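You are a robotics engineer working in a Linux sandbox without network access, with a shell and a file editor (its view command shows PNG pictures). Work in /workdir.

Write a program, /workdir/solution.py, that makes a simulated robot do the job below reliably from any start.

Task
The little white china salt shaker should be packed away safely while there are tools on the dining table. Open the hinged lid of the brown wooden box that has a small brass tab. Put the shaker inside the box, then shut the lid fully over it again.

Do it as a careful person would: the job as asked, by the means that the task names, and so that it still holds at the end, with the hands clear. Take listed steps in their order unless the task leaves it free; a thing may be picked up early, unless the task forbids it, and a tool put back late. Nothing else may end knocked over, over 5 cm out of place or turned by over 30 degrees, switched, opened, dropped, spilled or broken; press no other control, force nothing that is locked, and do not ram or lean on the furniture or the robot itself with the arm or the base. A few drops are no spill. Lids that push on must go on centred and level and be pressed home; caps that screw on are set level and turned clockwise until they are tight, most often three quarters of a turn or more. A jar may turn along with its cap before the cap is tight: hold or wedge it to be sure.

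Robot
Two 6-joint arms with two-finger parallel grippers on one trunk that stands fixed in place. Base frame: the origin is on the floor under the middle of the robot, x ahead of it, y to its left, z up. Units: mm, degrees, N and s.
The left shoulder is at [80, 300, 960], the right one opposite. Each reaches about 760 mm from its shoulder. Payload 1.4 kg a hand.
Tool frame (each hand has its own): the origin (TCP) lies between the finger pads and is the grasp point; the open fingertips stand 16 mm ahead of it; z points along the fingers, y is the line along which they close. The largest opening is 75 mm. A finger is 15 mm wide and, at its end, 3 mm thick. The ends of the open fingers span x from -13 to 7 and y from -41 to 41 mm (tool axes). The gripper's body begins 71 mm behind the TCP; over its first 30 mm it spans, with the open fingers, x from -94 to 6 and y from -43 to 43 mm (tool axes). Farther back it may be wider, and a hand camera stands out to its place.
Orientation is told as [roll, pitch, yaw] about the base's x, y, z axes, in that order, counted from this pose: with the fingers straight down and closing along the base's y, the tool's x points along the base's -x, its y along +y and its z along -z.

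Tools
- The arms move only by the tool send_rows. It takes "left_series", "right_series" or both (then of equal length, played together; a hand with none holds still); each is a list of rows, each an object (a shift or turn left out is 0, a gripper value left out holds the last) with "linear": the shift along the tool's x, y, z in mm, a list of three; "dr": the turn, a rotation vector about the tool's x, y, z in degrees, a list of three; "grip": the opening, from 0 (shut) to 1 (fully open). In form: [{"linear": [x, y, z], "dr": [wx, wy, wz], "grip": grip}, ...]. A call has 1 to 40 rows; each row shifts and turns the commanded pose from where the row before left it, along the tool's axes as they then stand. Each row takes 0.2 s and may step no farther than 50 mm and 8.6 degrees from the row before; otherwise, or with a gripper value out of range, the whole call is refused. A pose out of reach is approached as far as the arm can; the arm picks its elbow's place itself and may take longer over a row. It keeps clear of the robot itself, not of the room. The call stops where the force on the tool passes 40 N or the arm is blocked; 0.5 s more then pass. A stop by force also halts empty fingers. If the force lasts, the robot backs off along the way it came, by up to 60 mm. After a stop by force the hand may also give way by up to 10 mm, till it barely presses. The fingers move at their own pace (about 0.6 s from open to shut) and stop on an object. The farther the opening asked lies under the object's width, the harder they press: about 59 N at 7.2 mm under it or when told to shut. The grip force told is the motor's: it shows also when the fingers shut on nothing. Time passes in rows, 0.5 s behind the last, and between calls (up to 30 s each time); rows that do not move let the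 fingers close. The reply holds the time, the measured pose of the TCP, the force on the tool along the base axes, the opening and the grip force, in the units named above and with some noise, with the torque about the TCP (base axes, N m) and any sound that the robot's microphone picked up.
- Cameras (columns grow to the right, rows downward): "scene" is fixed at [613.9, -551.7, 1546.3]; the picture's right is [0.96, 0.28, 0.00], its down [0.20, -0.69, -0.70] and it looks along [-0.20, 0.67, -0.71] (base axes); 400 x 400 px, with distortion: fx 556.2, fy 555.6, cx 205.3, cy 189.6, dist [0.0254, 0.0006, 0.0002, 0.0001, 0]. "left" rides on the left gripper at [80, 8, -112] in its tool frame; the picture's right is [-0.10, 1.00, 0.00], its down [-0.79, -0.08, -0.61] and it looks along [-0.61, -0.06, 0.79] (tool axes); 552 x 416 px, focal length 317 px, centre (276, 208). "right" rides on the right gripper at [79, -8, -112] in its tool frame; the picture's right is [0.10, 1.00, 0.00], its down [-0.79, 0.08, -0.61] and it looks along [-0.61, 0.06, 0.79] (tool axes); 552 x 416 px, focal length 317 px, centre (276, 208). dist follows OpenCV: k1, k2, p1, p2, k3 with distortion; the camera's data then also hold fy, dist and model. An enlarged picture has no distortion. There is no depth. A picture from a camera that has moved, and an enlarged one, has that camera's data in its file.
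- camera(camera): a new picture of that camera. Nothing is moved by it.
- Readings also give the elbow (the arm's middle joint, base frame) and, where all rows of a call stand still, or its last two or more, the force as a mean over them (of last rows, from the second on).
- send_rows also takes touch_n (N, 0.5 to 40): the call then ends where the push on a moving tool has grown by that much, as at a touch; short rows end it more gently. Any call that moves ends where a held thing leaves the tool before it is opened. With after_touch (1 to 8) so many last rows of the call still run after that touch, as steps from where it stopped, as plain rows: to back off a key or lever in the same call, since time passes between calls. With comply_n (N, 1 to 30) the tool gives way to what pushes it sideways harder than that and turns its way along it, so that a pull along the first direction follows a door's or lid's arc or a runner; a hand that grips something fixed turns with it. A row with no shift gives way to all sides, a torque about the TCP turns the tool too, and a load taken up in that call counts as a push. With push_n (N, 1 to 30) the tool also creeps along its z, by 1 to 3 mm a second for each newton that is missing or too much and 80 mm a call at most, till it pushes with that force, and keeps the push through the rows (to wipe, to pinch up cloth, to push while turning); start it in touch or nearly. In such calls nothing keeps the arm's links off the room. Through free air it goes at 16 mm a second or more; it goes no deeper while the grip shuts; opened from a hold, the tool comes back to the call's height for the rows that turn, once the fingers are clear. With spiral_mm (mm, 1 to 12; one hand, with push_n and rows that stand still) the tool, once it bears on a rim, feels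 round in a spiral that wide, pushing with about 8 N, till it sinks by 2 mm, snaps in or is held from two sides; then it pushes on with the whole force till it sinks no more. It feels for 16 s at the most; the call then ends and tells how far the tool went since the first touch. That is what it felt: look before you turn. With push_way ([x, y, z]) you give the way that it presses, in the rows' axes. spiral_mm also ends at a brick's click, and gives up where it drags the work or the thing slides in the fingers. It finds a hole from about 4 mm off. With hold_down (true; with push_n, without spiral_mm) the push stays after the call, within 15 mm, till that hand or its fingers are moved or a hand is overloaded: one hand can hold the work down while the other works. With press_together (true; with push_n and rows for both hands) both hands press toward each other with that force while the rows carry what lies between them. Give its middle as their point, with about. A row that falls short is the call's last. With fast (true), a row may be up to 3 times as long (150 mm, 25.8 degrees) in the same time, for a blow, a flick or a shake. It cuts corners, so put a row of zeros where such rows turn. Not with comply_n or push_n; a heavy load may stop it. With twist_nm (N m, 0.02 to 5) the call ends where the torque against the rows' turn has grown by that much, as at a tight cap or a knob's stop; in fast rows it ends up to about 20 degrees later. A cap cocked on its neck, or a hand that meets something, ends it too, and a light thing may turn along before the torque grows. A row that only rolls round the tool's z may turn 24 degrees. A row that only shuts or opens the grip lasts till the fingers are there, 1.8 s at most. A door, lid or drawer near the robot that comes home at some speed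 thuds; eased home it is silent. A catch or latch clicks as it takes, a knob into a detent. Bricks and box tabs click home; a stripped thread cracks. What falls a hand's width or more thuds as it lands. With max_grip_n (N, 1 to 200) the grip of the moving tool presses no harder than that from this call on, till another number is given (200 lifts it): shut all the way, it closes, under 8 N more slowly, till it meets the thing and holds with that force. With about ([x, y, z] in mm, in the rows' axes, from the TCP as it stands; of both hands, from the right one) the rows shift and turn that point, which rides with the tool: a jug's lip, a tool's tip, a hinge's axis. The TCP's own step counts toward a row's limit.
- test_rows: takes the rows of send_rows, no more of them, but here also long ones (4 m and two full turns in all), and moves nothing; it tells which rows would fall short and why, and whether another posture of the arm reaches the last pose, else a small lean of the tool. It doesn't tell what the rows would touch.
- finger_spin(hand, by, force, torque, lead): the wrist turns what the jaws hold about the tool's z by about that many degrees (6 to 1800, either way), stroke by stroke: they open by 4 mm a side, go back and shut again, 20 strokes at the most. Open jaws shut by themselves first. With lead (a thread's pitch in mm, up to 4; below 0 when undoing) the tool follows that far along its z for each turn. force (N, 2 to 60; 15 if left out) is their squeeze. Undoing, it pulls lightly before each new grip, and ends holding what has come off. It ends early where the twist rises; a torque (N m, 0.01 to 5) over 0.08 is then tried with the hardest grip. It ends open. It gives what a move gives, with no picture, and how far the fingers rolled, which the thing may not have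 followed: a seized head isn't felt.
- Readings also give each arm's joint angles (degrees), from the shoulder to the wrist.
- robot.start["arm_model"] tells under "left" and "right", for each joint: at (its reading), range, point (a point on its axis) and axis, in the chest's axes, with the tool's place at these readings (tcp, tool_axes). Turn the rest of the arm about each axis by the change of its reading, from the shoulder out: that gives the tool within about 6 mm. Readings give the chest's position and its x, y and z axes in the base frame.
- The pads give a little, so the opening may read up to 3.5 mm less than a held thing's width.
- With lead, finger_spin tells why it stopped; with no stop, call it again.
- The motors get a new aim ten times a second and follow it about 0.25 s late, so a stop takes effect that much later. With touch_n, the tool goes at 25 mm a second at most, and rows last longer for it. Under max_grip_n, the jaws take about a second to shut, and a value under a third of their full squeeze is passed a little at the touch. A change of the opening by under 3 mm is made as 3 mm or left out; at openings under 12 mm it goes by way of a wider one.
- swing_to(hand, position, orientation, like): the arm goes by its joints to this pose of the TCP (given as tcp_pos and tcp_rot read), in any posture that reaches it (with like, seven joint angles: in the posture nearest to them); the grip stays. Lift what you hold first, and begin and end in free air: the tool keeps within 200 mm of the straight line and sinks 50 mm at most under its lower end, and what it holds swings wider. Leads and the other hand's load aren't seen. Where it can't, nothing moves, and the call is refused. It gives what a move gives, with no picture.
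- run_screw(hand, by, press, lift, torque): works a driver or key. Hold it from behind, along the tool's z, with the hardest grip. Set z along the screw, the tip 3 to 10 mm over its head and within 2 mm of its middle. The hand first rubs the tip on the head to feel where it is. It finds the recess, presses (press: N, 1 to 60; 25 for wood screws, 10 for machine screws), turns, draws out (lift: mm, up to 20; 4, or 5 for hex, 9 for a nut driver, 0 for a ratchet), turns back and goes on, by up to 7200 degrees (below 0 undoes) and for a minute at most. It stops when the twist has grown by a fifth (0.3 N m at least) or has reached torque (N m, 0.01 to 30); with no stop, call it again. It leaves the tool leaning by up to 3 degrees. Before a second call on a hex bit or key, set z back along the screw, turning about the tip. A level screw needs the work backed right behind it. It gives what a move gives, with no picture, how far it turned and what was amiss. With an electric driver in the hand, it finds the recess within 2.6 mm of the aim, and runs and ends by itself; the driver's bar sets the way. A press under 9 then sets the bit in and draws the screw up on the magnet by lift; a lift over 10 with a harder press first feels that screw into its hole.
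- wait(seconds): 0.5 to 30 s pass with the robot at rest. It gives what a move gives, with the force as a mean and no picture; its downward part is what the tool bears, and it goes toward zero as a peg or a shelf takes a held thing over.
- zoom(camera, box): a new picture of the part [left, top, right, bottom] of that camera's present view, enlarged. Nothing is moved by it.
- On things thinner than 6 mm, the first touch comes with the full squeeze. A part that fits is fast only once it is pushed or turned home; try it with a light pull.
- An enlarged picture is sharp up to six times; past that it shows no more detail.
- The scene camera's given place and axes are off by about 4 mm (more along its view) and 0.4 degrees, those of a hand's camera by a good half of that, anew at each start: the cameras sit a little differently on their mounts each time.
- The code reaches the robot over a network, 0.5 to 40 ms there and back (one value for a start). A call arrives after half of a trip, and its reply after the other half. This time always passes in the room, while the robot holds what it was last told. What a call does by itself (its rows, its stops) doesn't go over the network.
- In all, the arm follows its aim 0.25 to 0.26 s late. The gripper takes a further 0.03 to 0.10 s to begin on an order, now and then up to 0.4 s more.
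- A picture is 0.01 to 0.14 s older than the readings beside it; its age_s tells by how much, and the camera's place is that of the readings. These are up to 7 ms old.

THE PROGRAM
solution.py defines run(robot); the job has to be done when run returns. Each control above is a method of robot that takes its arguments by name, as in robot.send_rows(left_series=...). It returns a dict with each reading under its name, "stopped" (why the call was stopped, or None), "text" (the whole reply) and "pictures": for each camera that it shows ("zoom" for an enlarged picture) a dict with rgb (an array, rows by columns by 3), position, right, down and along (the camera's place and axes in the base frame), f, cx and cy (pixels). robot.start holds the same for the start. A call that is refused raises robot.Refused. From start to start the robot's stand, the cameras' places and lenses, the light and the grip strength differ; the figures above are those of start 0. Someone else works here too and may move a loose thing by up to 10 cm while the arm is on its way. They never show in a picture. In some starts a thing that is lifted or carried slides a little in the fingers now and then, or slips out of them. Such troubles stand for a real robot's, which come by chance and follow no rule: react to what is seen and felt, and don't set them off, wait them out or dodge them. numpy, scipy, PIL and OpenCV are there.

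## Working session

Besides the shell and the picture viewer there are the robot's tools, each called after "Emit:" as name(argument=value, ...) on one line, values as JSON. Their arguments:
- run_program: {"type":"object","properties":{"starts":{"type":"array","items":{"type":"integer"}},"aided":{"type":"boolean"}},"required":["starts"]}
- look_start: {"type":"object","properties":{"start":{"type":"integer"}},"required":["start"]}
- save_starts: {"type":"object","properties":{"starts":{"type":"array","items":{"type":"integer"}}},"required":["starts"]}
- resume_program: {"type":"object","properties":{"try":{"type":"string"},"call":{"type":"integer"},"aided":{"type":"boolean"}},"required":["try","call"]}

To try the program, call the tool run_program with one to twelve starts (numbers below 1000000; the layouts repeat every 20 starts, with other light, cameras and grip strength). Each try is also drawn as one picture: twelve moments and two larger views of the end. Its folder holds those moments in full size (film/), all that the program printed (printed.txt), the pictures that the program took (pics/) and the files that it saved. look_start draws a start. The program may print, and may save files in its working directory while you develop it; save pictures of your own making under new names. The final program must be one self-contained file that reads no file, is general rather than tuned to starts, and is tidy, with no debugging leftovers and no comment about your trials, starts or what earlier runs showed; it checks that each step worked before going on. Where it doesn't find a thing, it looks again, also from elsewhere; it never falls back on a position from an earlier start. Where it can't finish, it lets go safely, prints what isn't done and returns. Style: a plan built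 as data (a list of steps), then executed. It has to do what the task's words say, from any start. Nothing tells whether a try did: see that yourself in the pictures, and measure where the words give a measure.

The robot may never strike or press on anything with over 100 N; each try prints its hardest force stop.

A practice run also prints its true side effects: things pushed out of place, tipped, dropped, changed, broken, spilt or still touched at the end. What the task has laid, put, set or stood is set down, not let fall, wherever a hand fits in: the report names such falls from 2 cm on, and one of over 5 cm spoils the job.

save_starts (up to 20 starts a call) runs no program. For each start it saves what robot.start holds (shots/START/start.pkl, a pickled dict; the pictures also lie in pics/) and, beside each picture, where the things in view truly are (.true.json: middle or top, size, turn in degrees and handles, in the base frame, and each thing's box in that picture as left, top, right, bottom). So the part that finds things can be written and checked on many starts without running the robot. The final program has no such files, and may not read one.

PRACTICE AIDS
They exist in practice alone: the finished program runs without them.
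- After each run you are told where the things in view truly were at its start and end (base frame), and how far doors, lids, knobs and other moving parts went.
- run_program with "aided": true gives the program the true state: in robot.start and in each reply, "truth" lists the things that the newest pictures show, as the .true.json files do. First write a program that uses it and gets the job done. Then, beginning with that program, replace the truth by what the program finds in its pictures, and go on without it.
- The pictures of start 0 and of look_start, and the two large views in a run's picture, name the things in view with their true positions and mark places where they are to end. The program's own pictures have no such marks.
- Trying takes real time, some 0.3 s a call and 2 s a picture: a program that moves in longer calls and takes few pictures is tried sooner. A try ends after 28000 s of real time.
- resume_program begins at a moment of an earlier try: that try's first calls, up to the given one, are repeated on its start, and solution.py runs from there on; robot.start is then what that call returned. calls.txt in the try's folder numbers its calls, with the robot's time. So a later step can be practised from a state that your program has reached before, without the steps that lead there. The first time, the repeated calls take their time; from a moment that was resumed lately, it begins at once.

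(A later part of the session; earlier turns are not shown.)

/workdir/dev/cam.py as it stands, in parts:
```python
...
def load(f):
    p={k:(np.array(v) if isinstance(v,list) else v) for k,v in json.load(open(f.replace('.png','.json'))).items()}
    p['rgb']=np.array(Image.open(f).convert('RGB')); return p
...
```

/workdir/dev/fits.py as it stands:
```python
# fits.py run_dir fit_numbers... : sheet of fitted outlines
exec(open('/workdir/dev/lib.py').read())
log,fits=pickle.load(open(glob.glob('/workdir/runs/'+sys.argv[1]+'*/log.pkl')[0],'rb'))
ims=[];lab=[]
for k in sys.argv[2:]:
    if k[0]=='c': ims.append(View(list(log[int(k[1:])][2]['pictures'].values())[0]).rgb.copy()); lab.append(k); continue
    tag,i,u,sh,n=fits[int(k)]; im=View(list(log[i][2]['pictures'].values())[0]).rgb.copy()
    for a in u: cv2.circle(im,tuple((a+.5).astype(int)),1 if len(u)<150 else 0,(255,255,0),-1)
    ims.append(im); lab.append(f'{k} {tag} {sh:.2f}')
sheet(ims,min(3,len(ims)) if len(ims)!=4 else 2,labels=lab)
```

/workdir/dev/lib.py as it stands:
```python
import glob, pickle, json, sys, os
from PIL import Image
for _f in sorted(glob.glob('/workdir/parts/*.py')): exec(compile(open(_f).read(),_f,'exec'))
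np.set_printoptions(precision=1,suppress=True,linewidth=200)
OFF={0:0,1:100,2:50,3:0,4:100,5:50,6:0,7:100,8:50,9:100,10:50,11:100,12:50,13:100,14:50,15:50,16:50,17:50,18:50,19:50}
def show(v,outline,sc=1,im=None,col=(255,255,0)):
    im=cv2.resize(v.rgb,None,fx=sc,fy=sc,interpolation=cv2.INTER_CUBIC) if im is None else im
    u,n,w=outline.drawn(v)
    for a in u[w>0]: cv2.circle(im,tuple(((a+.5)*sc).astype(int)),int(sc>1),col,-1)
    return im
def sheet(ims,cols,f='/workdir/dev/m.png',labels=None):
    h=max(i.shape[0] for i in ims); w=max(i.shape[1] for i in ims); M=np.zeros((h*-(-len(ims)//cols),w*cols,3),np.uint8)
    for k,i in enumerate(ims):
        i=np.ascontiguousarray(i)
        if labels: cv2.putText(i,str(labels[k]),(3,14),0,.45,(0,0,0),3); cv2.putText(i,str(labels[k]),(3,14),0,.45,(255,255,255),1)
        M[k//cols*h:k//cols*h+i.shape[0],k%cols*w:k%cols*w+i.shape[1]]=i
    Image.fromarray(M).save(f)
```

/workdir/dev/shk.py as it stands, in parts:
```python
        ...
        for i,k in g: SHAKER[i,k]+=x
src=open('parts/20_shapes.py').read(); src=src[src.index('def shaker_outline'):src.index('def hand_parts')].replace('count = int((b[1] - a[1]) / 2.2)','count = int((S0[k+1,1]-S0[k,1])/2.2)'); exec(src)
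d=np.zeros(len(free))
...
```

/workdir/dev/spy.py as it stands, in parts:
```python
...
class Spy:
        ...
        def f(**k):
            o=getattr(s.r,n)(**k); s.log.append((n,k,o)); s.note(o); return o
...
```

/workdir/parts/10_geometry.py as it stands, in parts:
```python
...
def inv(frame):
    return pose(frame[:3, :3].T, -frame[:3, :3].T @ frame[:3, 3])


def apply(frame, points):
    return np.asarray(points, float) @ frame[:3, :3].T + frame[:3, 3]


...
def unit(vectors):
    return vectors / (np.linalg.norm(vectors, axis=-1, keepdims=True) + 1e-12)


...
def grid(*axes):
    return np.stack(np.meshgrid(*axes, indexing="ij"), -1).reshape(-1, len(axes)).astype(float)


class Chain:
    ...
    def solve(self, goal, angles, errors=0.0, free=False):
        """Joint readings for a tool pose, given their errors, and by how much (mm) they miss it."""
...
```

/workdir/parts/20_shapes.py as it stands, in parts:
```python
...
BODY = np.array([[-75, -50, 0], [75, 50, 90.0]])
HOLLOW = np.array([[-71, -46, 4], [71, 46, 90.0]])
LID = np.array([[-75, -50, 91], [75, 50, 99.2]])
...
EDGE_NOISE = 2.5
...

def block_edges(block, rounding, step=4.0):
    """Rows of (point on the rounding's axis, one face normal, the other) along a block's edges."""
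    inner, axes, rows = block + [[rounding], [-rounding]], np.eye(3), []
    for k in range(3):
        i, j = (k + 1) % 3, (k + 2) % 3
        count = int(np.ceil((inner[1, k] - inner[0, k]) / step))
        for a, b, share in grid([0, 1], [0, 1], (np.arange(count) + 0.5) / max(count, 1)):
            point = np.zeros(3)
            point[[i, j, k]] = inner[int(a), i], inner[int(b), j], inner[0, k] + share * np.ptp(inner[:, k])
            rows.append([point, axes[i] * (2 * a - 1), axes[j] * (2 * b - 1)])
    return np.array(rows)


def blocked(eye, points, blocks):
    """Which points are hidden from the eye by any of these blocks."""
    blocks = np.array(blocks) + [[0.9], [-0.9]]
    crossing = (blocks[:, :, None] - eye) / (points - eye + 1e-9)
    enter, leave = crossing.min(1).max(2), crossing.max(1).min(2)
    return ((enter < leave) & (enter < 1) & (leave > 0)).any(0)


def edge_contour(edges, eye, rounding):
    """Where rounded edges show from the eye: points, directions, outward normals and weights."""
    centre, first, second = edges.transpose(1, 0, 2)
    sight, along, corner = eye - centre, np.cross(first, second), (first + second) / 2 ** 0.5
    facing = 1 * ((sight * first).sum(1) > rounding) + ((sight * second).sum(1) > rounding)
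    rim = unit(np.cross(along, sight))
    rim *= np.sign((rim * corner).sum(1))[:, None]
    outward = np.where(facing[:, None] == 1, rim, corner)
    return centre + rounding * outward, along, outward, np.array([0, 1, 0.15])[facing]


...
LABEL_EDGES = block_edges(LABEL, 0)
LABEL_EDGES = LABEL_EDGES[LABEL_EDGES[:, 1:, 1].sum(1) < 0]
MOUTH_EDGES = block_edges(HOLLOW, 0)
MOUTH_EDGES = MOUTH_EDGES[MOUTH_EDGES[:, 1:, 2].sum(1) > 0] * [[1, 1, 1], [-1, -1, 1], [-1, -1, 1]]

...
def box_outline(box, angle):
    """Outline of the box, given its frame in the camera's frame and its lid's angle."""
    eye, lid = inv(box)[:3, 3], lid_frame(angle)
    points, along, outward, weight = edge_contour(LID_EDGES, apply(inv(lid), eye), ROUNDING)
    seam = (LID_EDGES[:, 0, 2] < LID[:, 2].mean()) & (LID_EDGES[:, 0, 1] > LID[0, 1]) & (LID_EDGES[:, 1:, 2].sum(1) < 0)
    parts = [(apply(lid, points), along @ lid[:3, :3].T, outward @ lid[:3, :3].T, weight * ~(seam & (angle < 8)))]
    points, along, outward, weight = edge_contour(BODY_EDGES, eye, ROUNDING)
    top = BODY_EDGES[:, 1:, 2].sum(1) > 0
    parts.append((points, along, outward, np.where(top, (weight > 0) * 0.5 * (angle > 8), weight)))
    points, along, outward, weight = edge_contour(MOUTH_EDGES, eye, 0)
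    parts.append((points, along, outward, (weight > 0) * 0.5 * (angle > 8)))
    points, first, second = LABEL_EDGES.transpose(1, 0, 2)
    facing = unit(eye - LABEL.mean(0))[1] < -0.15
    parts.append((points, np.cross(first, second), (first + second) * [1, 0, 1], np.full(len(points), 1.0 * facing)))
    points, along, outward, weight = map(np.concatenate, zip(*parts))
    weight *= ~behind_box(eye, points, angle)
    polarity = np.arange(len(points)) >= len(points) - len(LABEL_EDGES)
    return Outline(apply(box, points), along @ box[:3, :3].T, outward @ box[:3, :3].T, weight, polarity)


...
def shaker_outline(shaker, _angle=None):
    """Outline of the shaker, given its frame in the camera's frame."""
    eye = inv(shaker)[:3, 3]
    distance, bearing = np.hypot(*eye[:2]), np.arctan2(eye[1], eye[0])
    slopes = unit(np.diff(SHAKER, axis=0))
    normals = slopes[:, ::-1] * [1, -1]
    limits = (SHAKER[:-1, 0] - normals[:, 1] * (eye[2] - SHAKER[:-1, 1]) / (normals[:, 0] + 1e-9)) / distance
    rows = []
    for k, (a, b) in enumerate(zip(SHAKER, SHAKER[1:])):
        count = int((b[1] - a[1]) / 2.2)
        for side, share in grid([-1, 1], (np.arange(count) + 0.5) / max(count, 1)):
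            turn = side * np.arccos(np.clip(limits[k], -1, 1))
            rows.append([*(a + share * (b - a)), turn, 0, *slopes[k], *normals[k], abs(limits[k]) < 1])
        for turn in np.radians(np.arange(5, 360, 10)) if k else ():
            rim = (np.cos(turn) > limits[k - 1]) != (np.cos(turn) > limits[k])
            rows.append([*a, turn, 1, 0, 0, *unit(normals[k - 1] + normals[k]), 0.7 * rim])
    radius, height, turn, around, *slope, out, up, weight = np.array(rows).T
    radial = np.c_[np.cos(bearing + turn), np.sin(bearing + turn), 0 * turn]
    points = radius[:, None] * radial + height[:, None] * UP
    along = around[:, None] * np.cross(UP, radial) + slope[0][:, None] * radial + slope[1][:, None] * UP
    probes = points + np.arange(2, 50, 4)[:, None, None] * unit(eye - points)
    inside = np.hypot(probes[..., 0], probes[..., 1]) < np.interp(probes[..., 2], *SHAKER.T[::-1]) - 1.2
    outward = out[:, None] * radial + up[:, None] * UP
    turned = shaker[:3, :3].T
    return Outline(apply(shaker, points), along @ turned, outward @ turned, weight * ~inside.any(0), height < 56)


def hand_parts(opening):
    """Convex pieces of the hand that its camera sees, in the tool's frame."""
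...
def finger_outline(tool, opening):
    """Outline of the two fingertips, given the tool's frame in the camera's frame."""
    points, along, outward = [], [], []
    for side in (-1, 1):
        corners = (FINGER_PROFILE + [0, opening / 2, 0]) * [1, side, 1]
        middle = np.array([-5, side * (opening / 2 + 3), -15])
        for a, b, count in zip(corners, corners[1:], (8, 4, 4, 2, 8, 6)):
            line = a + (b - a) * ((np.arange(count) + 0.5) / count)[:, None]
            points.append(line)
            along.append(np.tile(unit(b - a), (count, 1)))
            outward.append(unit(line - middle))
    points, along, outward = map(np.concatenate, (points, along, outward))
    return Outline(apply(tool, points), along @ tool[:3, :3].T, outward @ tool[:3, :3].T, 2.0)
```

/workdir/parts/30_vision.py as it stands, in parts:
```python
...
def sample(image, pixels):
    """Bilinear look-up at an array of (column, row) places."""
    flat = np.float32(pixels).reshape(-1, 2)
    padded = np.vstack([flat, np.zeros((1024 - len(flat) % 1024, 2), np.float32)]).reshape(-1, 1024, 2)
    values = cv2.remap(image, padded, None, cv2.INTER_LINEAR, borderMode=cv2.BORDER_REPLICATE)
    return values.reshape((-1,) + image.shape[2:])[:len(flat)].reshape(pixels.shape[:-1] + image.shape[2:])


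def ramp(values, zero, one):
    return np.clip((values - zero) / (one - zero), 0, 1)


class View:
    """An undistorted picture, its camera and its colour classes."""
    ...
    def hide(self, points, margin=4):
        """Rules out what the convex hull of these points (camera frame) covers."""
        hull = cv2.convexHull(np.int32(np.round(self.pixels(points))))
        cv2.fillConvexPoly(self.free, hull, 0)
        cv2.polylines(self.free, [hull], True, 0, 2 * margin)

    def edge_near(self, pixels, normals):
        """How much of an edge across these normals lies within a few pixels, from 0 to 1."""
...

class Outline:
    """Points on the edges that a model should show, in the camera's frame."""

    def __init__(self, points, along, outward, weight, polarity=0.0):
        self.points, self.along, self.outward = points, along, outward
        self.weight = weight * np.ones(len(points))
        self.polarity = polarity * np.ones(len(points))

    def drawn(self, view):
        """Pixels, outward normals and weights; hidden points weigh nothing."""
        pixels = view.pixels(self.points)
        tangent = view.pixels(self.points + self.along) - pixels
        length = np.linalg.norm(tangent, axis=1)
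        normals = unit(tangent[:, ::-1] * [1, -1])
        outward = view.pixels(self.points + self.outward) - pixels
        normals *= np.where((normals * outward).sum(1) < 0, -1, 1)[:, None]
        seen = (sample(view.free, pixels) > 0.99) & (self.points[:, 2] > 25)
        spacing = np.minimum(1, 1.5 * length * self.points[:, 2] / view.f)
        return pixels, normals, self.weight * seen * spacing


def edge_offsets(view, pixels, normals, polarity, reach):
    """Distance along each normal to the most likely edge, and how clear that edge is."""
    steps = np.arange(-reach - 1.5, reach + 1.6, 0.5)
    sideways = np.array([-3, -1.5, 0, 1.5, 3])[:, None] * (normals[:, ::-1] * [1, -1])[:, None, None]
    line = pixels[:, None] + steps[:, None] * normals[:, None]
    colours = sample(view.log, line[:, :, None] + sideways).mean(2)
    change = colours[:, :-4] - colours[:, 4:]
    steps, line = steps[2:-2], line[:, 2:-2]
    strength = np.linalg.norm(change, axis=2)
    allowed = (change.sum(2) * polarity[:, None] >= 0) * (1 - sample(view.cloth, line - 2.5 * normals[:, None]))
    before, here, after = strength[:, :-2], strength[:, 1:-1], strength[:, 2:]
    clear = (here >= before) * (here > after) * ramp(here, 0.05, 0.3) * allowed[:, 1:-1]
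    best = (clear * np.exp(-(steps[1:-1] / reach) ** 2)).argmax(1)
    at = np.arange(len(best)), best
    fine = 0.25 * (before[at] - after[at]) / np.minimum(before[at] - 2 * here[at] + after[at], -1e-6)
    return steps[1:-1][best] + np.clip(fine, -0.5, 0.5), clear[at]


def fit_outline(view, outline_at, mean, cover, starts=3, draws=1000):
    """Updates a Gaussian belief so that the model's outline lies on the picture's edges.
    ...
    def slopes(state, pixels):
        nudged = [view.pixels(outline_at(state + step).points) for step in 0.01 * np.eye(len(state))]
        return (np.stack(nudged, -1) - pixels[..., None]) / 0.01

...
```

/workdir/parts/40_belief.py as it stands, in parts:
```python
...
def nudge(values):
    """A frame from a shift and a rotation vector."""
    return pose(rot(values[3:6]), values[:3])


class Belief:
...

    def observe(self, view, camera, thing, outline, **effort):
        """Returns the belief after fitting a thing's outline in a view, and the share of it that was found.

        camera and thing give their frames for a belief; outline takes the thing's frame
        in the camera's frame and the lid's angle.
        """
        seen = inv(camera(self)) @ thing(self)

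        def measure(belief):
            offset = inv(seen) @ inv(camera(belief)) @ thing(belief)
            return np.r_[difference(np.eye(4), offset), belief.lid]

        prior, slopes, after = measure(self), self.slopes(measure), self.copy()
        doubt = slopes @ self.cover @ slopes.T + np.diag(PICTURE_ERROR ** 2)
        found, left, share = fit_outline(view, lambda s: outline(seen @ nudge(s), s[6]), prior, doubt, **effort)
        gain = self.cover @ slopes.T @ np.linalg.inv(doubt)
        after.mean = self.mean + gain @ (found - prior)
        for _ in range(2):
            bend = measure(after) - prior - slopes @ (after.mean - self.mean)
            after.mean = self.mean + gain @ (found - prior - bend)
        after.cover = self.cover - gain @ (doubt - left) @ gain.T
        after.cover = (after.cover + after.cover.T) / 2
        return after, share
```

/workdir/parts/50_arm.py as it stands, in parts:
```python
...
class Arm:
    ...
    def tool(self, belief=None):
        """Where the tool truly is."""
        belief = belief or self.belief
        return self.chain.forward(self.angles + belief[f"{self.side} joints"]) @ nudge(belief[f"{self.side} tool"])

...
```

```bash
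cd /workdir && cut -c1-170 runs/011_start5/trace.txt | sed -n '1,200p' | grep -v "^ mv" | sed 's/ box\[630, -60, 805\] y0//'
```

```text
== raise the hand 0s
  fit0 calibrate sh 0.95 n125 d [ 2.6 -0.6  4.6  0.  -0.  -0.1]   | L-0 ker[581, 95, 797]
== find the box 5s
  fit1 search_box sh 0.51 n221 d [46.9 -1.4 65.6  0.1  0.2 -0.2] lid 0.0  | L-0 ker[581, 95, 797]
  fit2 search_box sh 0.38 n234 d [-21.9   7.1  29.6  -0.1  -0.   -5.3] lid 0.0  | L-0 ker[581, 95, 797]
  fit3 search_box sh 0.98 n328 d [  2.2 -14.    7.6   0.    0.    0.2] lid 0.0  | L-0 ker[581, 95, 797]
  fit4 search_box sh 0.90 n258 d [-2.2 14.7  8.5 -0.2 -0.   0.3] lid -0.1  | L-0 ker[581, 95, 797]
== find the shaker 6s
  fit5 search_shaker/see_shaker sh 0.56 n114 d [-1.8 -9.  -1.3  0.  -0.2 -0. ]   | L-0 ker[581, 95, 797]
  fit6 search_shaker/see_shaker sh 0.15 n98 d [-3.3 -2.7 -0.1  0.   0.   0. ]   | L-0 ker[581, 95, 797]
  fit7 search_shaker/see_shaker sh 0.48 n114 d [  5.4 -26.6   0.6   0.1   0.2   0. ]   | L-0 ker[581, 95, 797]
  fit8 see_box sh 0.73 n217 d [ 7.3 -0.4  0.3 -1.1 -0.6  0.6] lid 0.1  | L-0 ker[581, 95, 797]
  fit9 search_shaker/see_shaker sh 0.89 n97 d [-2.1 -8.4 -0.1  0.  -0.  -0. ]   | L-0 ker[581, 95, 797]
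== open the lid 23s
  fit10 see_box sh 0.86 n196 d [ 2.7 -0.3 -4.3  0.5  0.7 -1.4] lid 0.2  | L-0 ker[581, 95, 797]
  fit11 see_box sh 0.83 n129 d [ 0.   0.   0.8  0.1 -0.2  0.1] lid 0.2  | L-0 ker[581, 95, 797]
  choose_tab_headings [20, 20]
  fit12 see_box sh 0.66 n78 d [ 0.6  2.2  3.8  0.1  0.1 -0.1] lid 0.2  | L-0 ker[581, 95, 797]
  fit13 see_box sh 0.97 n36 d [ 0.8  1.6  0.2  0.1  0.2 -0.2] lid 0.1  | L-0 ker[581, 95, 797]
  fit14 see_box sh 0.88 n25 d [-0.1 -0.1 -0.7  0.1 -0.1  0. ] lid 0.1  | L-0 ker[581, 95, 797]
 grip38 12.0 -> 12.1
  fit15 see_box sh 0.75 n24 d [ 0.1  0.4  0.2  0.   0.  -0. ] lid 5.2  | L4 ker[581, 95, 797]
  fit16 see_box sh 0.75 n64 d [-0.6  0.8  1.3  0.1  0.2  0.1] lid 20.7  | L20 ker[581, 95, 797]
  fit17 see_box sh 0.77 n61 d [ 0.5 -1.6  0.8  0.   0.  -0.4] lid 33.2  | L33 ker[581, 95, 797]
  fit18 see_box sh 0.78 n51 d [-0.8 -1.1  0.9 -0.   0.  -0.3] lid 47.4  | L47 ker[581, 95, 797]
  fit19 see_box sh 0.91 n24 d [ 0.4 -0.5 -0.1 -0.  -0.   0. ] lid 62.8  | L63 ker[581, 95, 797]
  fit20 see_box sh 0.97 n22 d [-0.4 -0.1  0.3  0.   0.   0. ] lid 75.1  | L75 ker[581, 95, 797]
  fit21 see_box sh 0.90 n22 d [-0.4 -0.3  0.8 -0.1  0.   0. ] lid 88.4  | L88 ker[581, 95, 797]
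  fit22 see_box sh 0.84 n22 d [ 0.1 -0.3  0.2 -0.   0.   0. ] lid 95.0  | L95 ker[581, 95, 797]
  fit23 see_box sh 0.85 n24 d [-0.1 -0.2  0.6 -0.   0.   0. ] lid 99.8  | L99 ker[581, 95, 797]
 grip69 30.0 -> 30.1
== check 171s
  fit24 see_box sh 0.73 n298 d [-0.2 -3.2 -0.1 -0.1  0.1 -0.6] lid 99.7  | L99 ker[581, 95, 797]
== pick up the shaker 179s
  choose_grasp (15, 50)
  fit25 see_box sh 0.72 n157 d [ 1.1  0.9  1.8  0.1 -0.2 -0.2] lid 99.5  | L99 ker[581, 95, 797]
  fit26 see_shaker sh 0.90 n84 d [-0.8  1.6  0.2  0.1  0.  -0. ]   | L99 ker[581, 95, 797]
  fit27 see_box sh 0.68 n137 d [-0.6 -1.1  0.9  0.  -0.1 -0.1] lid 99.5  | L99 ker[581, 95, 797]
  fit28 see_shaker sh 0.89 n83 d [ 1.2 -1.1 -0.5 -0.  -0.   0.1]   | L99 ker[581, 95, 797]
  fit29 see_box sh 0.69 n110 d [-0.6 -0.3  0.3  0.   0.1 -0.1] lid 99.5  | L99 ker[581, 95, 797]
  fit30 see_shaker sh 0.88 n83 d [ 0.8  0.4 -0.2  0.  -0.   0. ]   | L99 ker[581, 95, 797]
  fit31 see_box sh 0.65 n86 d [-0.6 -0.2 -0.1  0.   0.  -0.1] lid 99.5  | L99 ker[581, 95, 797]
  fit32 see_shaker sh 0.79 n86 d [ 0.4  0.2 -0.3 -0.  -0.  -0. ]   | L99 ker[581, 95, 797]
  fit33 see_box sh 0.56 n78 d [0.  0.7 0.1 0.  0.  0. ] lid 99.5  | L99 ker[581, 95, 797]
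  fit34 see_shaker sh 0.80 n85 d [-0.5  0.7 -0.4  0.  -0.  -0. ]   | L99 ker[581, 95, 797]
 grip97 0 -> 28.8
  fit35 glance sh 0.84 n68 d [-0.4  0.1 -0.1  0.3 -0.3  0. ]   | L99 ker[581, 94, 798] TILT2
  fit36 see_box sh 0.65 n87 d [-0.   0.8  0.1  0.  -0.1  0. ] lid 99.5  | L99 ker[581, 94, 798] TILT2
  fit37 glance sh 0.88 n68 d [-0.4 -0.1  0.1  0.1 -0.3  0. ]   | L99 ker[576, 91, 807] TILT4
  fit38 see_box sh 0.68 n102 d [ 0.1  0.4  1.2 -0.  -0.1  0. ] lid 99.4  | L99 ker[576, 91, 807] TILT4
== check 253s
== stand the shaker in the box 253s
  fit39 glance sh 0.84 n67 d [ 0.2 -0.1 -0.7  0.  -0.9  0. ]   | L99 ker[608, -54, 906] TILT3
  fit40 see_box sh 0.79 n117 d [ 2.6 -1.9 -1.   0.1  0.2 -0.1] lid 99.3  | L99 ker[608, -54, 906] TILT3
  fit41 glance sh 0.79 n66 d [-0.2 -0.1  1.5  0.  -1.   0. ]   | L99 ker[607, -60, 857] TILT5
  fit42 see_box sh 0.73 n154 d [-1.5  1.7  1.3  0.   0.1  0.1] lid 99.2  | L99 ker[607, -60, 857] TILT5
  fit43 glance sh 0.29 n66 d [-0.1 -0.   0.2  0.  -0.1  0. ]   | L99 ker[610, -57, 829] TILT4
  fit44 see_box sh 0.74 n138 d [-0.9  1.4 -0.8  0.1  0.1  0.2] lid 99.2  | L99 ker[610, -57, 829] TILT4
  fit45 glance sh 0.13 n63 d [-0.3  0.  -5.3  0.   2.3 -0. ]   | L99 ker[608, -58, 811] TILT5
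  fit46 see_box sh 0.77 n115 d [-0.7  0.6  0.1  0.2  0.1  0.1] lid 99.2  | L99 ker[608, -58, 811] TILT5
  fit47 glance sh 0.12 n64 d [ 0.1 -0.   4.4 -0.  -1.6 -0. ]   | L99 ker[608, -56, 804] TILT5
  fit48 see_box sh 0.74 n103 d [ 0.1 -0.3 -0.5  0.1  0.  -0. ] lid 99.3  | L99 ker[608, -56, 804] TILT5
 grip124 38.0 -> 37.8
== check 330s
  fit49 see_box sh 0.74 n313 d [ 0.7 -2.9  0.7 -0.1 -0.1  0. ] lid 99.3  | L99 ker[605, -56, 803]
  fit50 see_shaker sh 0.70 n53 d [-4.3  0.3 -0.2  0.  -0.   0. ]   | L99 ker[605, -56, 803]
== shut the lid 336s
  fit51 see_box sh 0.74 n348 d [-0.6  1.8 -0.2 -0.   0.   0.1] lid 99.3  | L99 ker[605, -56, 803]
  choose_tab_headings [20, 20]
  fit52 see_box sh 0.80 n47 d [-0.  -0.9  1.1 -0.1  0.1  0. ] lid 99.3  | L99 ker[605, -56, 803]
  fit53 see_box sh 0.68 n40 d [ 0.5 -1.6 -0.1 -0.  -0.   0.1] lid 99.3  | L99 ker[605, -56, 803]
  fit54 see_box sh 0.94 n26 d [-0.3  0.3  0.5 -0.1  0.  -0.1] lid 99.3  | L99 ker[605, -56, 803]
 grip150 12.0 -> 11.9
  fit55 see_box sh 0.83 n27 d [-0.9  0.2 -0.   0.  -0.   0. ] lid 93.9  | L95 ker[605, -56, 803]
  fit56 see_box sh 0.85 n34 d [-0.4 -0.  -0.  -0.   0.  -0.2] lid 79.8  | L81 ker[605, -56, 803]
  fit57 see_box sh 0.71 n35 d [-0.5  0.4 -0.1  0.1  0.1 -0.5] lid 64.4  | L66 ker[605, -56, 803]
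  fit58 see_box sh 0.75 n57 d [ 0.9 -1.4 -0.1 -0.1 -0.  -0.3] lid 58.1  | L58 ker[605, -56, 803]
  fit59 see_box sh 0.80 n57 d [ 0.5 -0.6 -0.3  0.   0.   0.2] lid 43.2  | L43 ker[605, -56, 803]
  fit60 see_box sh 0.50 n101 d [ 0.2 -0.4  0.1 -0.   0.   0.3] lid 31.6  | L27 ker[605, -56, 803]
  fit61 see_box sh 0.54 n109 d [-1.5  1.   0.5  0.   0.2  1.2] lid 30.5  | L27 ker[605, -56, 803]
 grip169 30.0 -> 29.9
TROUBLE the lid doesn't follow the fingers
== shut the lid 439s
  fit62 see_box sh 0.55 n286 d [ 1.   1.3  0.1  0.2 -0.1  0.2] lid 30.2  | L-0 ker[605, -56, 803]
  fit63 see_box sh 0.30 n167 d [ 0.9 -1.9  4.2  0.1  0.   0.1] lid 30.5  | L-0 ker[605, -56, 803]
  fit64 see_box sh 0.41 n164 d [ 4.4  3.8  2.3  0.1 -0.1  5.3] lid 39.8  | L-0 ker[605, -56, 803]
  fit65 search_box sh 0.36 n177 d [10.4 -6.5  0.9  0.1  0.1  5.3] lid 30.9  | L-0 ker[605, -56, 803]
  fit66 search_box sh 0.40 n171 d [ 5.7  7.6  1.3 -0.1  0.   5.5] lid 39.3  | L-0 ker[605, -56, 803]
  fit67 search_box sh 0.57 n179 d [ 0.6 30.1 -0.7 -0.2  0.1  5.3] lid 37.4  | L-0 ker[605, -56, 803]
  fit68 search_box sh 0.42 n293 d [-6.7 25.2  1.7  0.   0.1  7.6] lid 44.4  | L-0 ker[605, -56, 803]
  fit69 search_box sh 0.31 n260 d [-13.4  -5.1   0.8  -0.1  -0.2   6. ] lid 55.7  | L-0 ker[605, -56, 803]
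  fit70 search_box sh 0.38 n257 d [-1.3  3.4 -1.5  0.  -0.2  6.3] lid 45.3  | L-0 ker[605, -56, 803]
TROUBLE the box isn't where it was
== shut the lid 453s
  fit71 see_box sh 0.56 n286 d [ 0.  -0.  -0.4  0.1  0.   0.1] lid 30.3  | L-0 ker[605, -56, 803]
  fit72 see_box sh 0.32 n166 d [ 0.1 -1.8 -0.6 -0.1  0.1  0.1] lid 30.2  | L-0 ker[605, -56, 803]
  fit73 see_box sh 0.38 n165 d [ 6.5  2.3  2.4  0.  -0.   3.9] lid 39.9  | L-0 ker[605, -56, 803]
  fit74 search_box sh 0.41 n179 d [11.2 -7.4  0.4  0.1  0.2  4.8] lid 33.0  | L-0 ker[605, -56, 803]
  fit75 search_box sh 0.38 n179 d [-0.3  4.1  0.8 -0.   0.1  7.9] lid 42.8  | L-0 ker[605, -56, 803]
  fit76 search_box sh 0.40 n197 d [-13.9  -1.9  -0.4   0.   -0.    4.8] lid 32.3  | L-0 ker[605, -56, 803]
  fit77 search_box sh 0.41 n225 d [19.   2.4  1.4  0.   0.3  4.7] lid 42.7  | L-0 ker[605, -56, 803]
  fit78 search_box sh 0.57 n178 d [-9.4 16.4 -0.5 -0.1  0.   4.9] lid 37.3  | L-0 ker[605, -56, 803]
  fit79 search_box sh 0.37 n248 d [ 2.7 30.8  4.4  0.2  0.2  8.2] lid 27.3  | L-0 ker[605, -56, 803]
TROUBLE the box isn't where it was
END 469s
```

```bash
cd /workdir && sed -n '/== shut the lid 336/,/TROUBLE/p' runs/011_start5/trace.txt | grep "^ mv\|fit" | cut -c1-120 | tail -22; python3 dev/fits.py 011_start5 58 59 60 61 45 5
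```

```text
 mv129 r n1 [514.6 -99.7 919.8] e [ 2.1  0.9 -1. ] F [-2.3 -2.8 -1. ] w29.9 
  fit51 see_box sh 0.74 n348 d [-0.6  1.8 -0.2 -0.   0.   0.1] lid 99.3  | L99 box[630, -60, 805] y0 ker[605, -56, 803]
 mv132 r n2 [586.5  12.7 996.3] e [ 0.8 -0.9 -5.6] F [-5.9 -5.6 -0.4] w29.9 
  fit52 see_box sh 0.80 n47 d [-0.  -0.9  1.1 -0.1  0.1  0. ] lid 99.3  | L99 box[630, -60, 805] y0 ker[605, -56, 803]
 mv137 r n1 [610.2   9.5 979. ] e [ 0.7 -0.5  0.4] F [-9.7 -7.2 -1.8] w29.9 
  fit53 see_box sh 0.68 n40 d [ 0.5 -1.6 -0.1 -0.  -0.   0.1] lid 99.3  | L99 box[630, -60, 805] y0 ker[605, -56, 803]
 mv140 r n1 [632.7   3.9 966.9] e [1.4 2.1 1.2] F [-2.1 -1.4  0.1] w29.9 
  fit54 see_box sh 0.94 n26 d [-0.3  0.3  0.5 -0.1  0.  -0.1] lid 99.3  | L99 box[630, -60, 805] y0 ker[605, -56, 803]
 mv151 r n3 [634.5  -7.6 965.9] e [-0.3 -0.4  3.2] F [10.3  7.7  1.1] w11.9 
  fit55 see_box sh 0.83 n27 d [-0.9  0.2 -0.   0.  -0.   0. ] lid 93.9  | L95 box[630, -60, 805] y0 ker[605, -56, 803]
 mv154 r n3 [632.  -34.8 966.4] e [ 1.7 -1.4 -0.5] F [ 5.8  4.2 -0.4] w11.9 
  fit56 see_box sh 0.85 n34 d [-0.4 -0.  -0.  -0.   0.  -0.2] lid 79.8  | L81 box[630, -60, 805] y0 ker[605, -56, 803]
 mv157 r n3 [632.3 -63.1 954.6] e [1.  0.4 1.5] F [-1.1 -1.5 -1.8] w11.9 
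  fit57 see_box sh 0.71 n35 d [-0.5  0.4 -0.1  0.1  0.1 -0.5] lid 64.4  | L66 box[630, -60, 805] y0 ker[605, -56, 803]
 mv160 r n3 [631.8 -75.3 946.6] e [1.4 0.5 2.3] F [ 5.   1.9 -1.1] w11.9 
  fit58 see_box sh 0.75 n57 d [ 0.9 -1.4 -0.1 -0.1 -0.  -0.3] lid 58.1  | L58 box[630, -60, 805] y0 ker[605, -56, 803]
 mv163 r n3 [632.6 -96.2 932.3] e [ 0.3 -0.4 -2.3] F [0.6 1.5 2.5] w11.9 
  fit59 see_box sh 0.80 n57 d [ 0.5 -0.6 -0.3  0.   0.   0.2] lid 43.2  | L43 box[630, -60, 805] y0 ker[605, -56, 803]
 mv166 r n3 [ 632.9 -113.   904.7] e [0.  0.3 1.8] F [0.  0.2 3.4] w11.9 
  fit60 see_box sh 0.50 n101 d [ 0.2 -0.4  0.1 -0.   0.   0.3] lid 31.6  | L27 box[630, -60, 805] y0 ker[605, -56, 803]
  fit61 see_box sh 0.54 n109 d [-1.5  1.   0.5  0.   0.2  1.2] lid 30.5  | L27 box[630, -60, 805] y0 ker[605, -56, 803]
 mv170 r n2 [ 623.9 -134.1  914.5] e [-0.2 -0.5  4.7] F [ 6.3  4.  -4. ] w29.9 
```

View /workdir/dev/m.png

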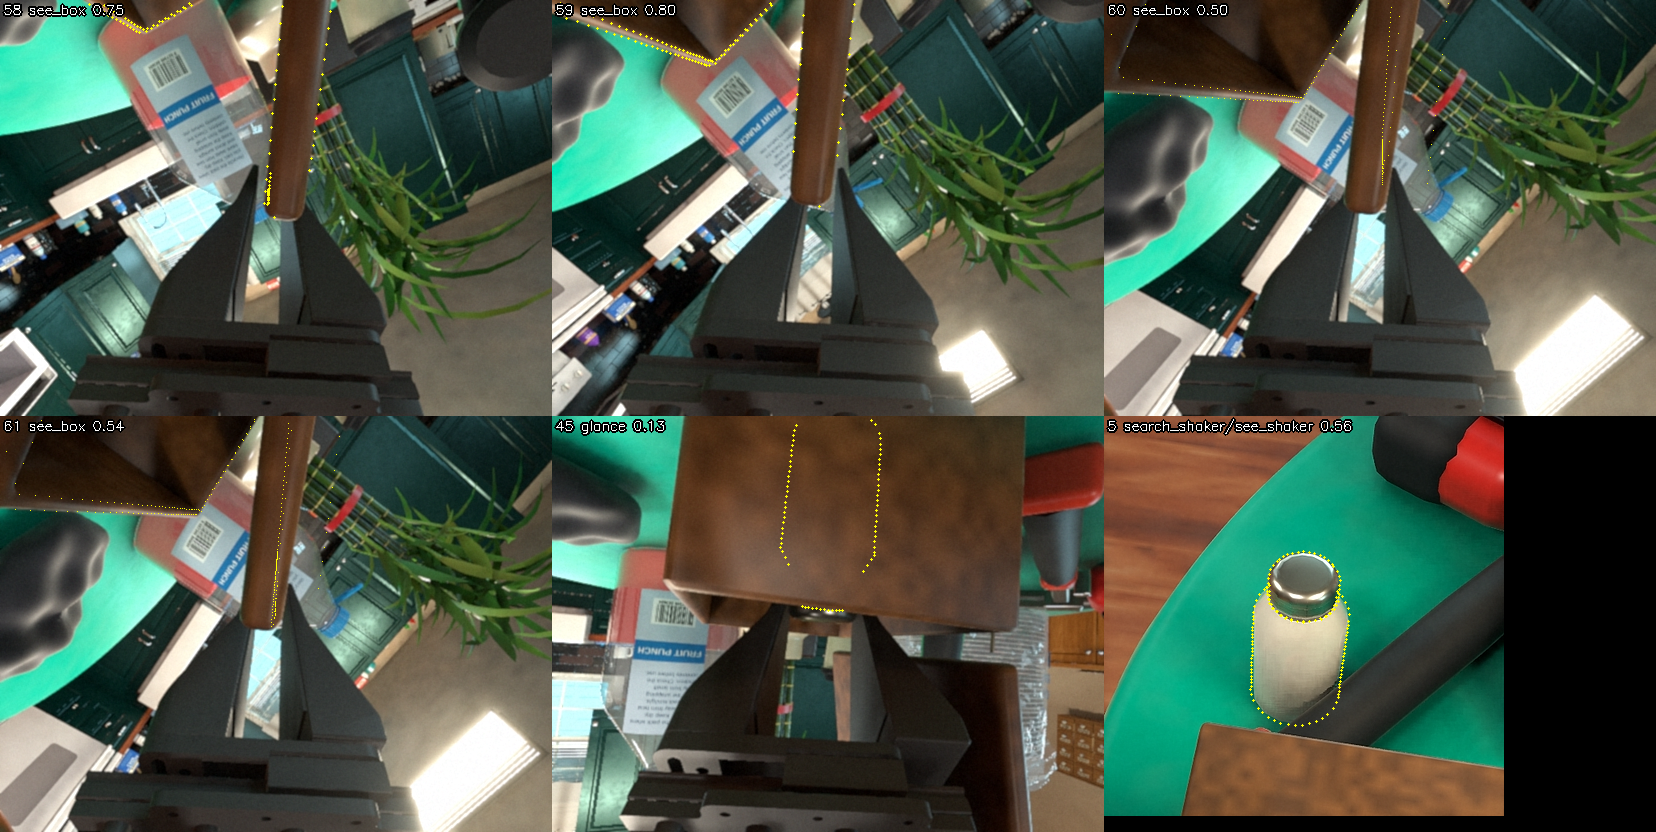

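```bash
cd /workdir && python3 - <<'EOF'
s=open('parts/30_vision.py').read()
a=s.index('class Outline:')
s=s[:a]+'''class Outline:
    """Points on the edges that a model should show, in the camera's frame.

    along is the piece of edge that each point stands for; pale marks the edges of white parts.
    """

    def __init__(self, points, along, outward, weight, pale=False):
        self.points, self.along, self.outward = points, along, outward
        self.weight = weight * np.ones(len(points))
        self.pale = pale * np.ones(len(points))

    def drawn(self, view):
        """Pixels, outward normals and weights; a point weighs by the length of edge in sight that it stands for."""
        pixels = view.pixels(self.points)
        tangent = view.pixels(self.points + self.along) - pixels
        normals = unit(tangent[:, ::-1] * [1, -1])
        outward = view.pixels(self.points + self.outward) - pixels
        normals *= np.where((normals * outward).sum(1) < 0, -1, 1)[:, None]
        seen = (sample(view.free, pixels) > 0.99) & (self.points[:, 2] > 25)
        return pixels, normals, self.weight * seen * np.minimum(np.linalg.norm(tangent, axis=1) / 4, 3)

    def grain(self, view):
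        """The pixels by which an edge may miss its point though the model fits."""
        return np.clip(0.4 * view.f / np.maximum(self.points[:, 2], 25), 1, 2.5)


def edge_offsets(view, pixels, normals, pale, reach):
    """Distance along each normal to the most likely edge, and how clear that edge is."""
    steps = np.arange(-reach.max() - 1.5, reach.max() + 1.6, 0.5)
    sideways = np.array([-3, -1.5, 0, 1.5, 3])[:, None] * (normals[:, ::-1] * [1, -1])[:, None, None]
    line = pixels[:, None] + steps[:, None] * normals[:, None]
    colours = sample(view.log, line[:, :, None] + sideways).mean(2)
    change = colours[:, :-4] - colours[:, 4:]
    steps, line = steps[2:-2], line[:, 2:-2]
    strength = np.linalg.norm(change, axis=2)
    allowed = (change.sum(2) * pale[:, None] >= 0) * (1 - sample(view.cloth, line - 2.5 * normals[:, None]))
    allowed *= np.abs(steps) <= reach[:, None]
    before, here, after = strength[:, :-2], strength[:, 1:-1], strength[:, 2:]
    clear = (here >= before) * (here > after) * ramp(here, 0.05, 0.3) * allowed[:, 1:-1]
    best = (clear * np.exp(-(steps[1:-1] / reach[:, None]) ** 2)).argmax(1)
    at = np.arange(len(best)), best
    fine = 0.25 * (before[at] - after[at]) / np.minimum(before[at] - 2 * here[at] + after[at], -1e-6)
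    return steps[1:-1][best] + np.clip(fine, -0.5, 0.5), clear[at]


def pixel_slopes(view, outline_at, state):
    """How the outline's pixels move with each number of the state."""
    here, *nudged = [view.pixels(outline_at(state + step).points) for step in 0.01 * np.eye(len(state) + 1, len(state), -1)]
    return (np.stack(nudged, -1) - here[..., None]) / 0.01


def rough_fits(view, outline_at, mean, cover, count=3, draws=1000):
    """A few distinct states, drawn from the belief, whose outlines lie near edges of the right colours."""
    outline, spread, random = outline_at(mean), np.linalg.cholesky(cover), np.random.default_rng(0)
    pixels, normals, weight = outline.drawn(view)
    picks = np.searchsorted(np.cumsum(weight), (np.arange(120) + 0.5) / 120 * weight.sum())
    motion, normals = pixel_slopes(view, outline_at, mean)[picks] @ spread, normals[picks]
    wooden, gap = (outline.weight[picks] > 0.5) & (outline.pale[picks] == 0), 4 * normals
    guesses = random.standard_normal((draws, len(mean))) * np.linspace(0, 2, draws)[:, None] ** 0.5
    for jitter in (0.45, 0.25, 0.12, 0):
        moved = pixels[picks] + np.tensordot(guesses, motion, (1, 2))
        spilt = sample(view.cloth, moved - gap)
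        border = sample(view.cloth, moved + gap) + sample(view.wood, moved - gap) - sample(view.wood, moved + gap)
        merit = view.edge_near(moved, normals) * (1 - spilt) - 0.5 * spilt + 0.3 * wooden * border
        score = (merit * sample(view.free, moved)).mean(1) - 0.002 * (guesses ** 2).sum(1)
        if jitter:
            kept = guesses[np.argsort(-score)[:draws // 20]]
            tries = np.repeat(kept, 19, 0)
            guesses = np.vstack([kept, tries + jitter * random.standard_normal(tries.shape)])
    for _ in range(count):
        best = score.argmax()
        score[np.abs(((moved - moved[best]) * normals).sum(2)).mean(1) < 2] = -np.inf
        yield mean + spread @ guesses[best]


def fit_outline(view, outline_at, mean, cover):
    """Updates a Gaussian belief so that the model's outline lies on the picture's edges.

    Returns the new mean and covariance and the share of the outline that was found (NaN if none is in sight).
    """
    expected = outline_at(mean).drawn(view)[2].sum()
    if expected < 12:
        return mean, cover, np.nan
    stiffness, results = np.linalg.inv(cover), [(-1, mean, cover, 0.0)]
    for state in rough_fits(view, outline_at, mean, cover):
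        for turn, reach in enumerate((10, 8, 6, 4, 3, 2.5, 2.5)):
            outline = outline_at(state)
            pixels, normals, weight = outline.drawn(view)
            if turn % 3 == 0:
                motion = pixel_slopes(view, outline_at, state)
            use = np.flatnonzero(weight)
            if not len(use):
                break
            weight, grain = weight[use], outline.grain(view)[use]
            offset, clear = edge_offsets(view, pixels[use], normals[use], outline.pale[use], np.maximum(reach, 2.5 * grain))
            jacobian = np.einsum("ni,nik->nk", normals[use], motion[use])
            step = np.zeros(len(state))
            for _ in range(5):
                left = offset - jacobian @ step
                trust = weight * clear / (1 + (left / np.maximum(1.2 * grain, reach / 3)) ** 2) ** 2
                trust /= (EDGE_NOISE * grain) ** 2
                information = stiffness + jacobian.T @ (trust[:, None] * jacobian)
                step = np.linalg.solve(information, jacobian.T @ (trust * offset) + stiffness @ (mean - state))
            state = state + step
        else:
            found = weight @ (ramp(clear, 0, 0.4) * ramp(np.abs(left) / grain, 2, 0.7))
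            share = found / max(weight.sum(), 0.6 * expected)
            surprise = (state - mean) @ stiffness @ (state - mean)
            results.append((share - 0.002 * surprise, state, np.linalg.inv(information), share))
    return max(results, key=lambda result: result[0])[1:]
'''
open('parts/30_vision.py','w').write(s)

s=open('parts/20_shapes.py').read()
a=s.index('def block_edges'); b=s.index('def blocked')
s=s[:a]+'''def block_edges(block, rounding, step=4.0):
    """Rows of (point on the rounding's axis, one face normal, the other, piece of edge) along a block's edges."""
    inner, axes, rows = block + [[rounding], [-rounding]], np.eye(3), []
    for k in range(3):
        i, j, length = (k + 1) % 3, (k + 2) % 3, np.ptp(inner[:, k])
        count = int(np.ceil(length / step))
        for a, b, share in grid([0, 1], [0, 1], (np.arange(count) + 0.5) / max(count, 1)):
            point = np.zeros(3)
            point[[i, j, k]] = inner[int(a), i], inner[int(b), j], inner[0, k] + share * length
            rows.append([point, axes[i] * (2 * a - 1), axes[j] * (2 * b - 1), axes[k] * length / count])
    return np.array(rows)


'''+s[b:]
s=s.replace('''    centre, first, second = edges.transpose(1, 0, 2)
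    sight, along, corner = eye - centre, np.cross(first, second), (first + second) / 2 ** 0.5
''','''    centre, first, second, along = edges.transpose(1, 0, 2)
    sight, corner = eye - centre, (first + second) / 2 ** 0.5
''')
s=s.replace('[:, 1:, 1].sum(1)','[:, 1:3, 1].sum(1)').replace('[:, 1:, 2].sum(1)','[:, 1:3, 2].sum(1)').replace('[[1, 1, 1], [-1, -1, 1], [-1, -1, 1]]','[[1, 1, 1], [-1, -1, 1], [-1, -1, 1], [1, 1, 1]]')
s=s.replace('''    points, first, second = LABEL_EDGES.transpose(1, 0, 2)''','''    points, first, second, along = LABEL_EDGES.transpose(1, 0, 2)''').replace("parts.append((points, np.cross(first, second), (first","parts.append((points, along, (first")
s=s.replace('polarity','pale')
s=s.replace("rows.append([*(a + share * (b - a)), turn, 0, *slopes[k], *normals[k], abs(limits[k]) < 1])","rows.append([*(a + share * (b - a)), turn, 0, *(b - a) / count, *normals[k], abs(limits[k]) < 1])")
s=s.replace("rows.append([*a, turn, 1, 0, 0, *unit(normals[k - 1] + normals[k]), 0.7 * rim])","rows.append([*a, turn, np.radians(10) * a[0], 0, 0, *unit(normals[k - 1] + normals[k]), 0.7 * rim])")
s=s.replace("along.append(np.tile(unit(b - a), (count, 1)))","along.append(np.tile((b - a) / count, (count, 1)))").replace("outward @ tool[:3, :3].T, 2.0)","outward @ tool[:3, :3].T, 1.5)")
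s=s.replace("HOLLOW = np.array([[-71, -46, 4], [71, 46, 90.0]])","HOLLOW = np.array([[-71, -46, 5.5], [71, 46, 90.0]])")
open('parts/20_shapes.py','w').write(s)
s=open('parts/40_belief.py').read()
s=s.replace(', **effort','')
open('parts/40_belief.py','w').write(s)
EOF
cat > dev/cal_box.py <<'EOF'
exec(open('/workdir/dev/lib.py').read())
np.set_printoptions(precision=2)
log,fits=pickle.load(open('runs/008_start5/log.pkl','rb'))
for tag,i,rel,lid,op,mount in fits:
    v=View(log[i][2]['pictures']['right'])
    for part in hand_parts(op): v.hide(apply(inv(mount),part))
    tl=[t['now'] for t in log[i][2]['truth'] if t['name']=='recipe box lid'][0]
    x,C,sh=fit_outline(v,lambda s:box_outline(rel@nudge(s),s[6]),np.r_[np.zeros(6),lid],np.diag([1.5,1.5,1.5,.4,.4,.4,2 if tl>.5 else .1])**2)
    print(tag,f'{sh:.2f} n{box_outline(rel,lid).drawn(v)[2].sum():.0f}',x[:3],f'{x[6]:.1f} true {tl}')
EOF
python3 dev/cal_box.py
```

```text
v0 0.96 n142 [ 0.08  0.04 -0.09] 0.0 true -0.0
v1 0.88 n110 [ 0.11 -0.06 -0.01] 0.0 true -0.0
v2 0.61 n150 [0.23 0.04 0.08] -0.0 true -0.0
pre 0.39 n120 [0.05 6.18 1.47] 0.0 true -0.0
pre2 0.81 n123 [0.33 0.12 0.19] 0.0 true -0.0
at 0.96 n90 [ 0.34  0.1  -0.27] 0.0 true -0.0
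caged 0.95 n80 [ 0.08  0.15 -0.04] 0.0 true -0.0
a4 0.97 n80 [ 0.02 -0.01  0.16] 1.0 true 0.7
a8 0.94 n73 [-0.01 -0.01 -0.17] 2.6 true 1.9
a15 0.83 n156 [ 0.14 -0.04  0.16] 13.0 true 12.8
a25 0.83 n158 [-0.06  0.09  0.37] 22.0 true 21.5
a35 0.88 n147 [-0.19  0.18  0.34] 32.6 true 32.0
a45 0.89 n134 [-0.55  0.07  0.11] 42.6 true 42.0
a55 0.95 n111 [-0.6  -0.09 -0.2 ] 54.4 true 53.4
a65 0.90 n76 [-0.31 -0.05 -0.04] 64.1 true 64.3
a75 0.99 n74 [-0.24 -0.13  0.11] 74.3 true 74.2
a85 0.95 n74 [-0.12 -0.21  0.09] 83.3 true 83.0
a93 0.98 n80 [-0.19 -0.01  0.61] 91.8 true 91.4
a100 0.99 n73 [-0.02 -0.04  0.24] 98.9 true 98.6
released 0.93 n85 [-0.17 -0.5   0.7 ] 99.2 true 98.6
back 0.84 n69 [0.11 0.21 0.39] 98.2 true 98.6
v3 0.85 n180 [0.22 0.14 0.14] 98.4 true 98.6
```

```bash
cd /workdir && python3 - <<'EOF'
exec(open('/workdir/dev/lib.py').read())
log,fits=pickle.load(open('runs/008_start5/log.pkl','rb'))
F={f[0]:f for f in fits}; ims=[]
for tag in ('v2','pre','pre2'):
    _,i,rel,lid,op,mount=F[tag]; v=View(log[i][2]['pictures']['right']); sc=3
    o=box_outline(rel,lid); im=show(v,o,sc)[:450,:1150]; ims.append(im); print(tag,inv(rel)[:3,3])
sheet(ims,1)
EOF
```

```text
v2 [-161.4  -93.5  143.1]
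pre [-135.8  -70.7   93.9]
pre2 [-136.1  -57.    92.7]
```

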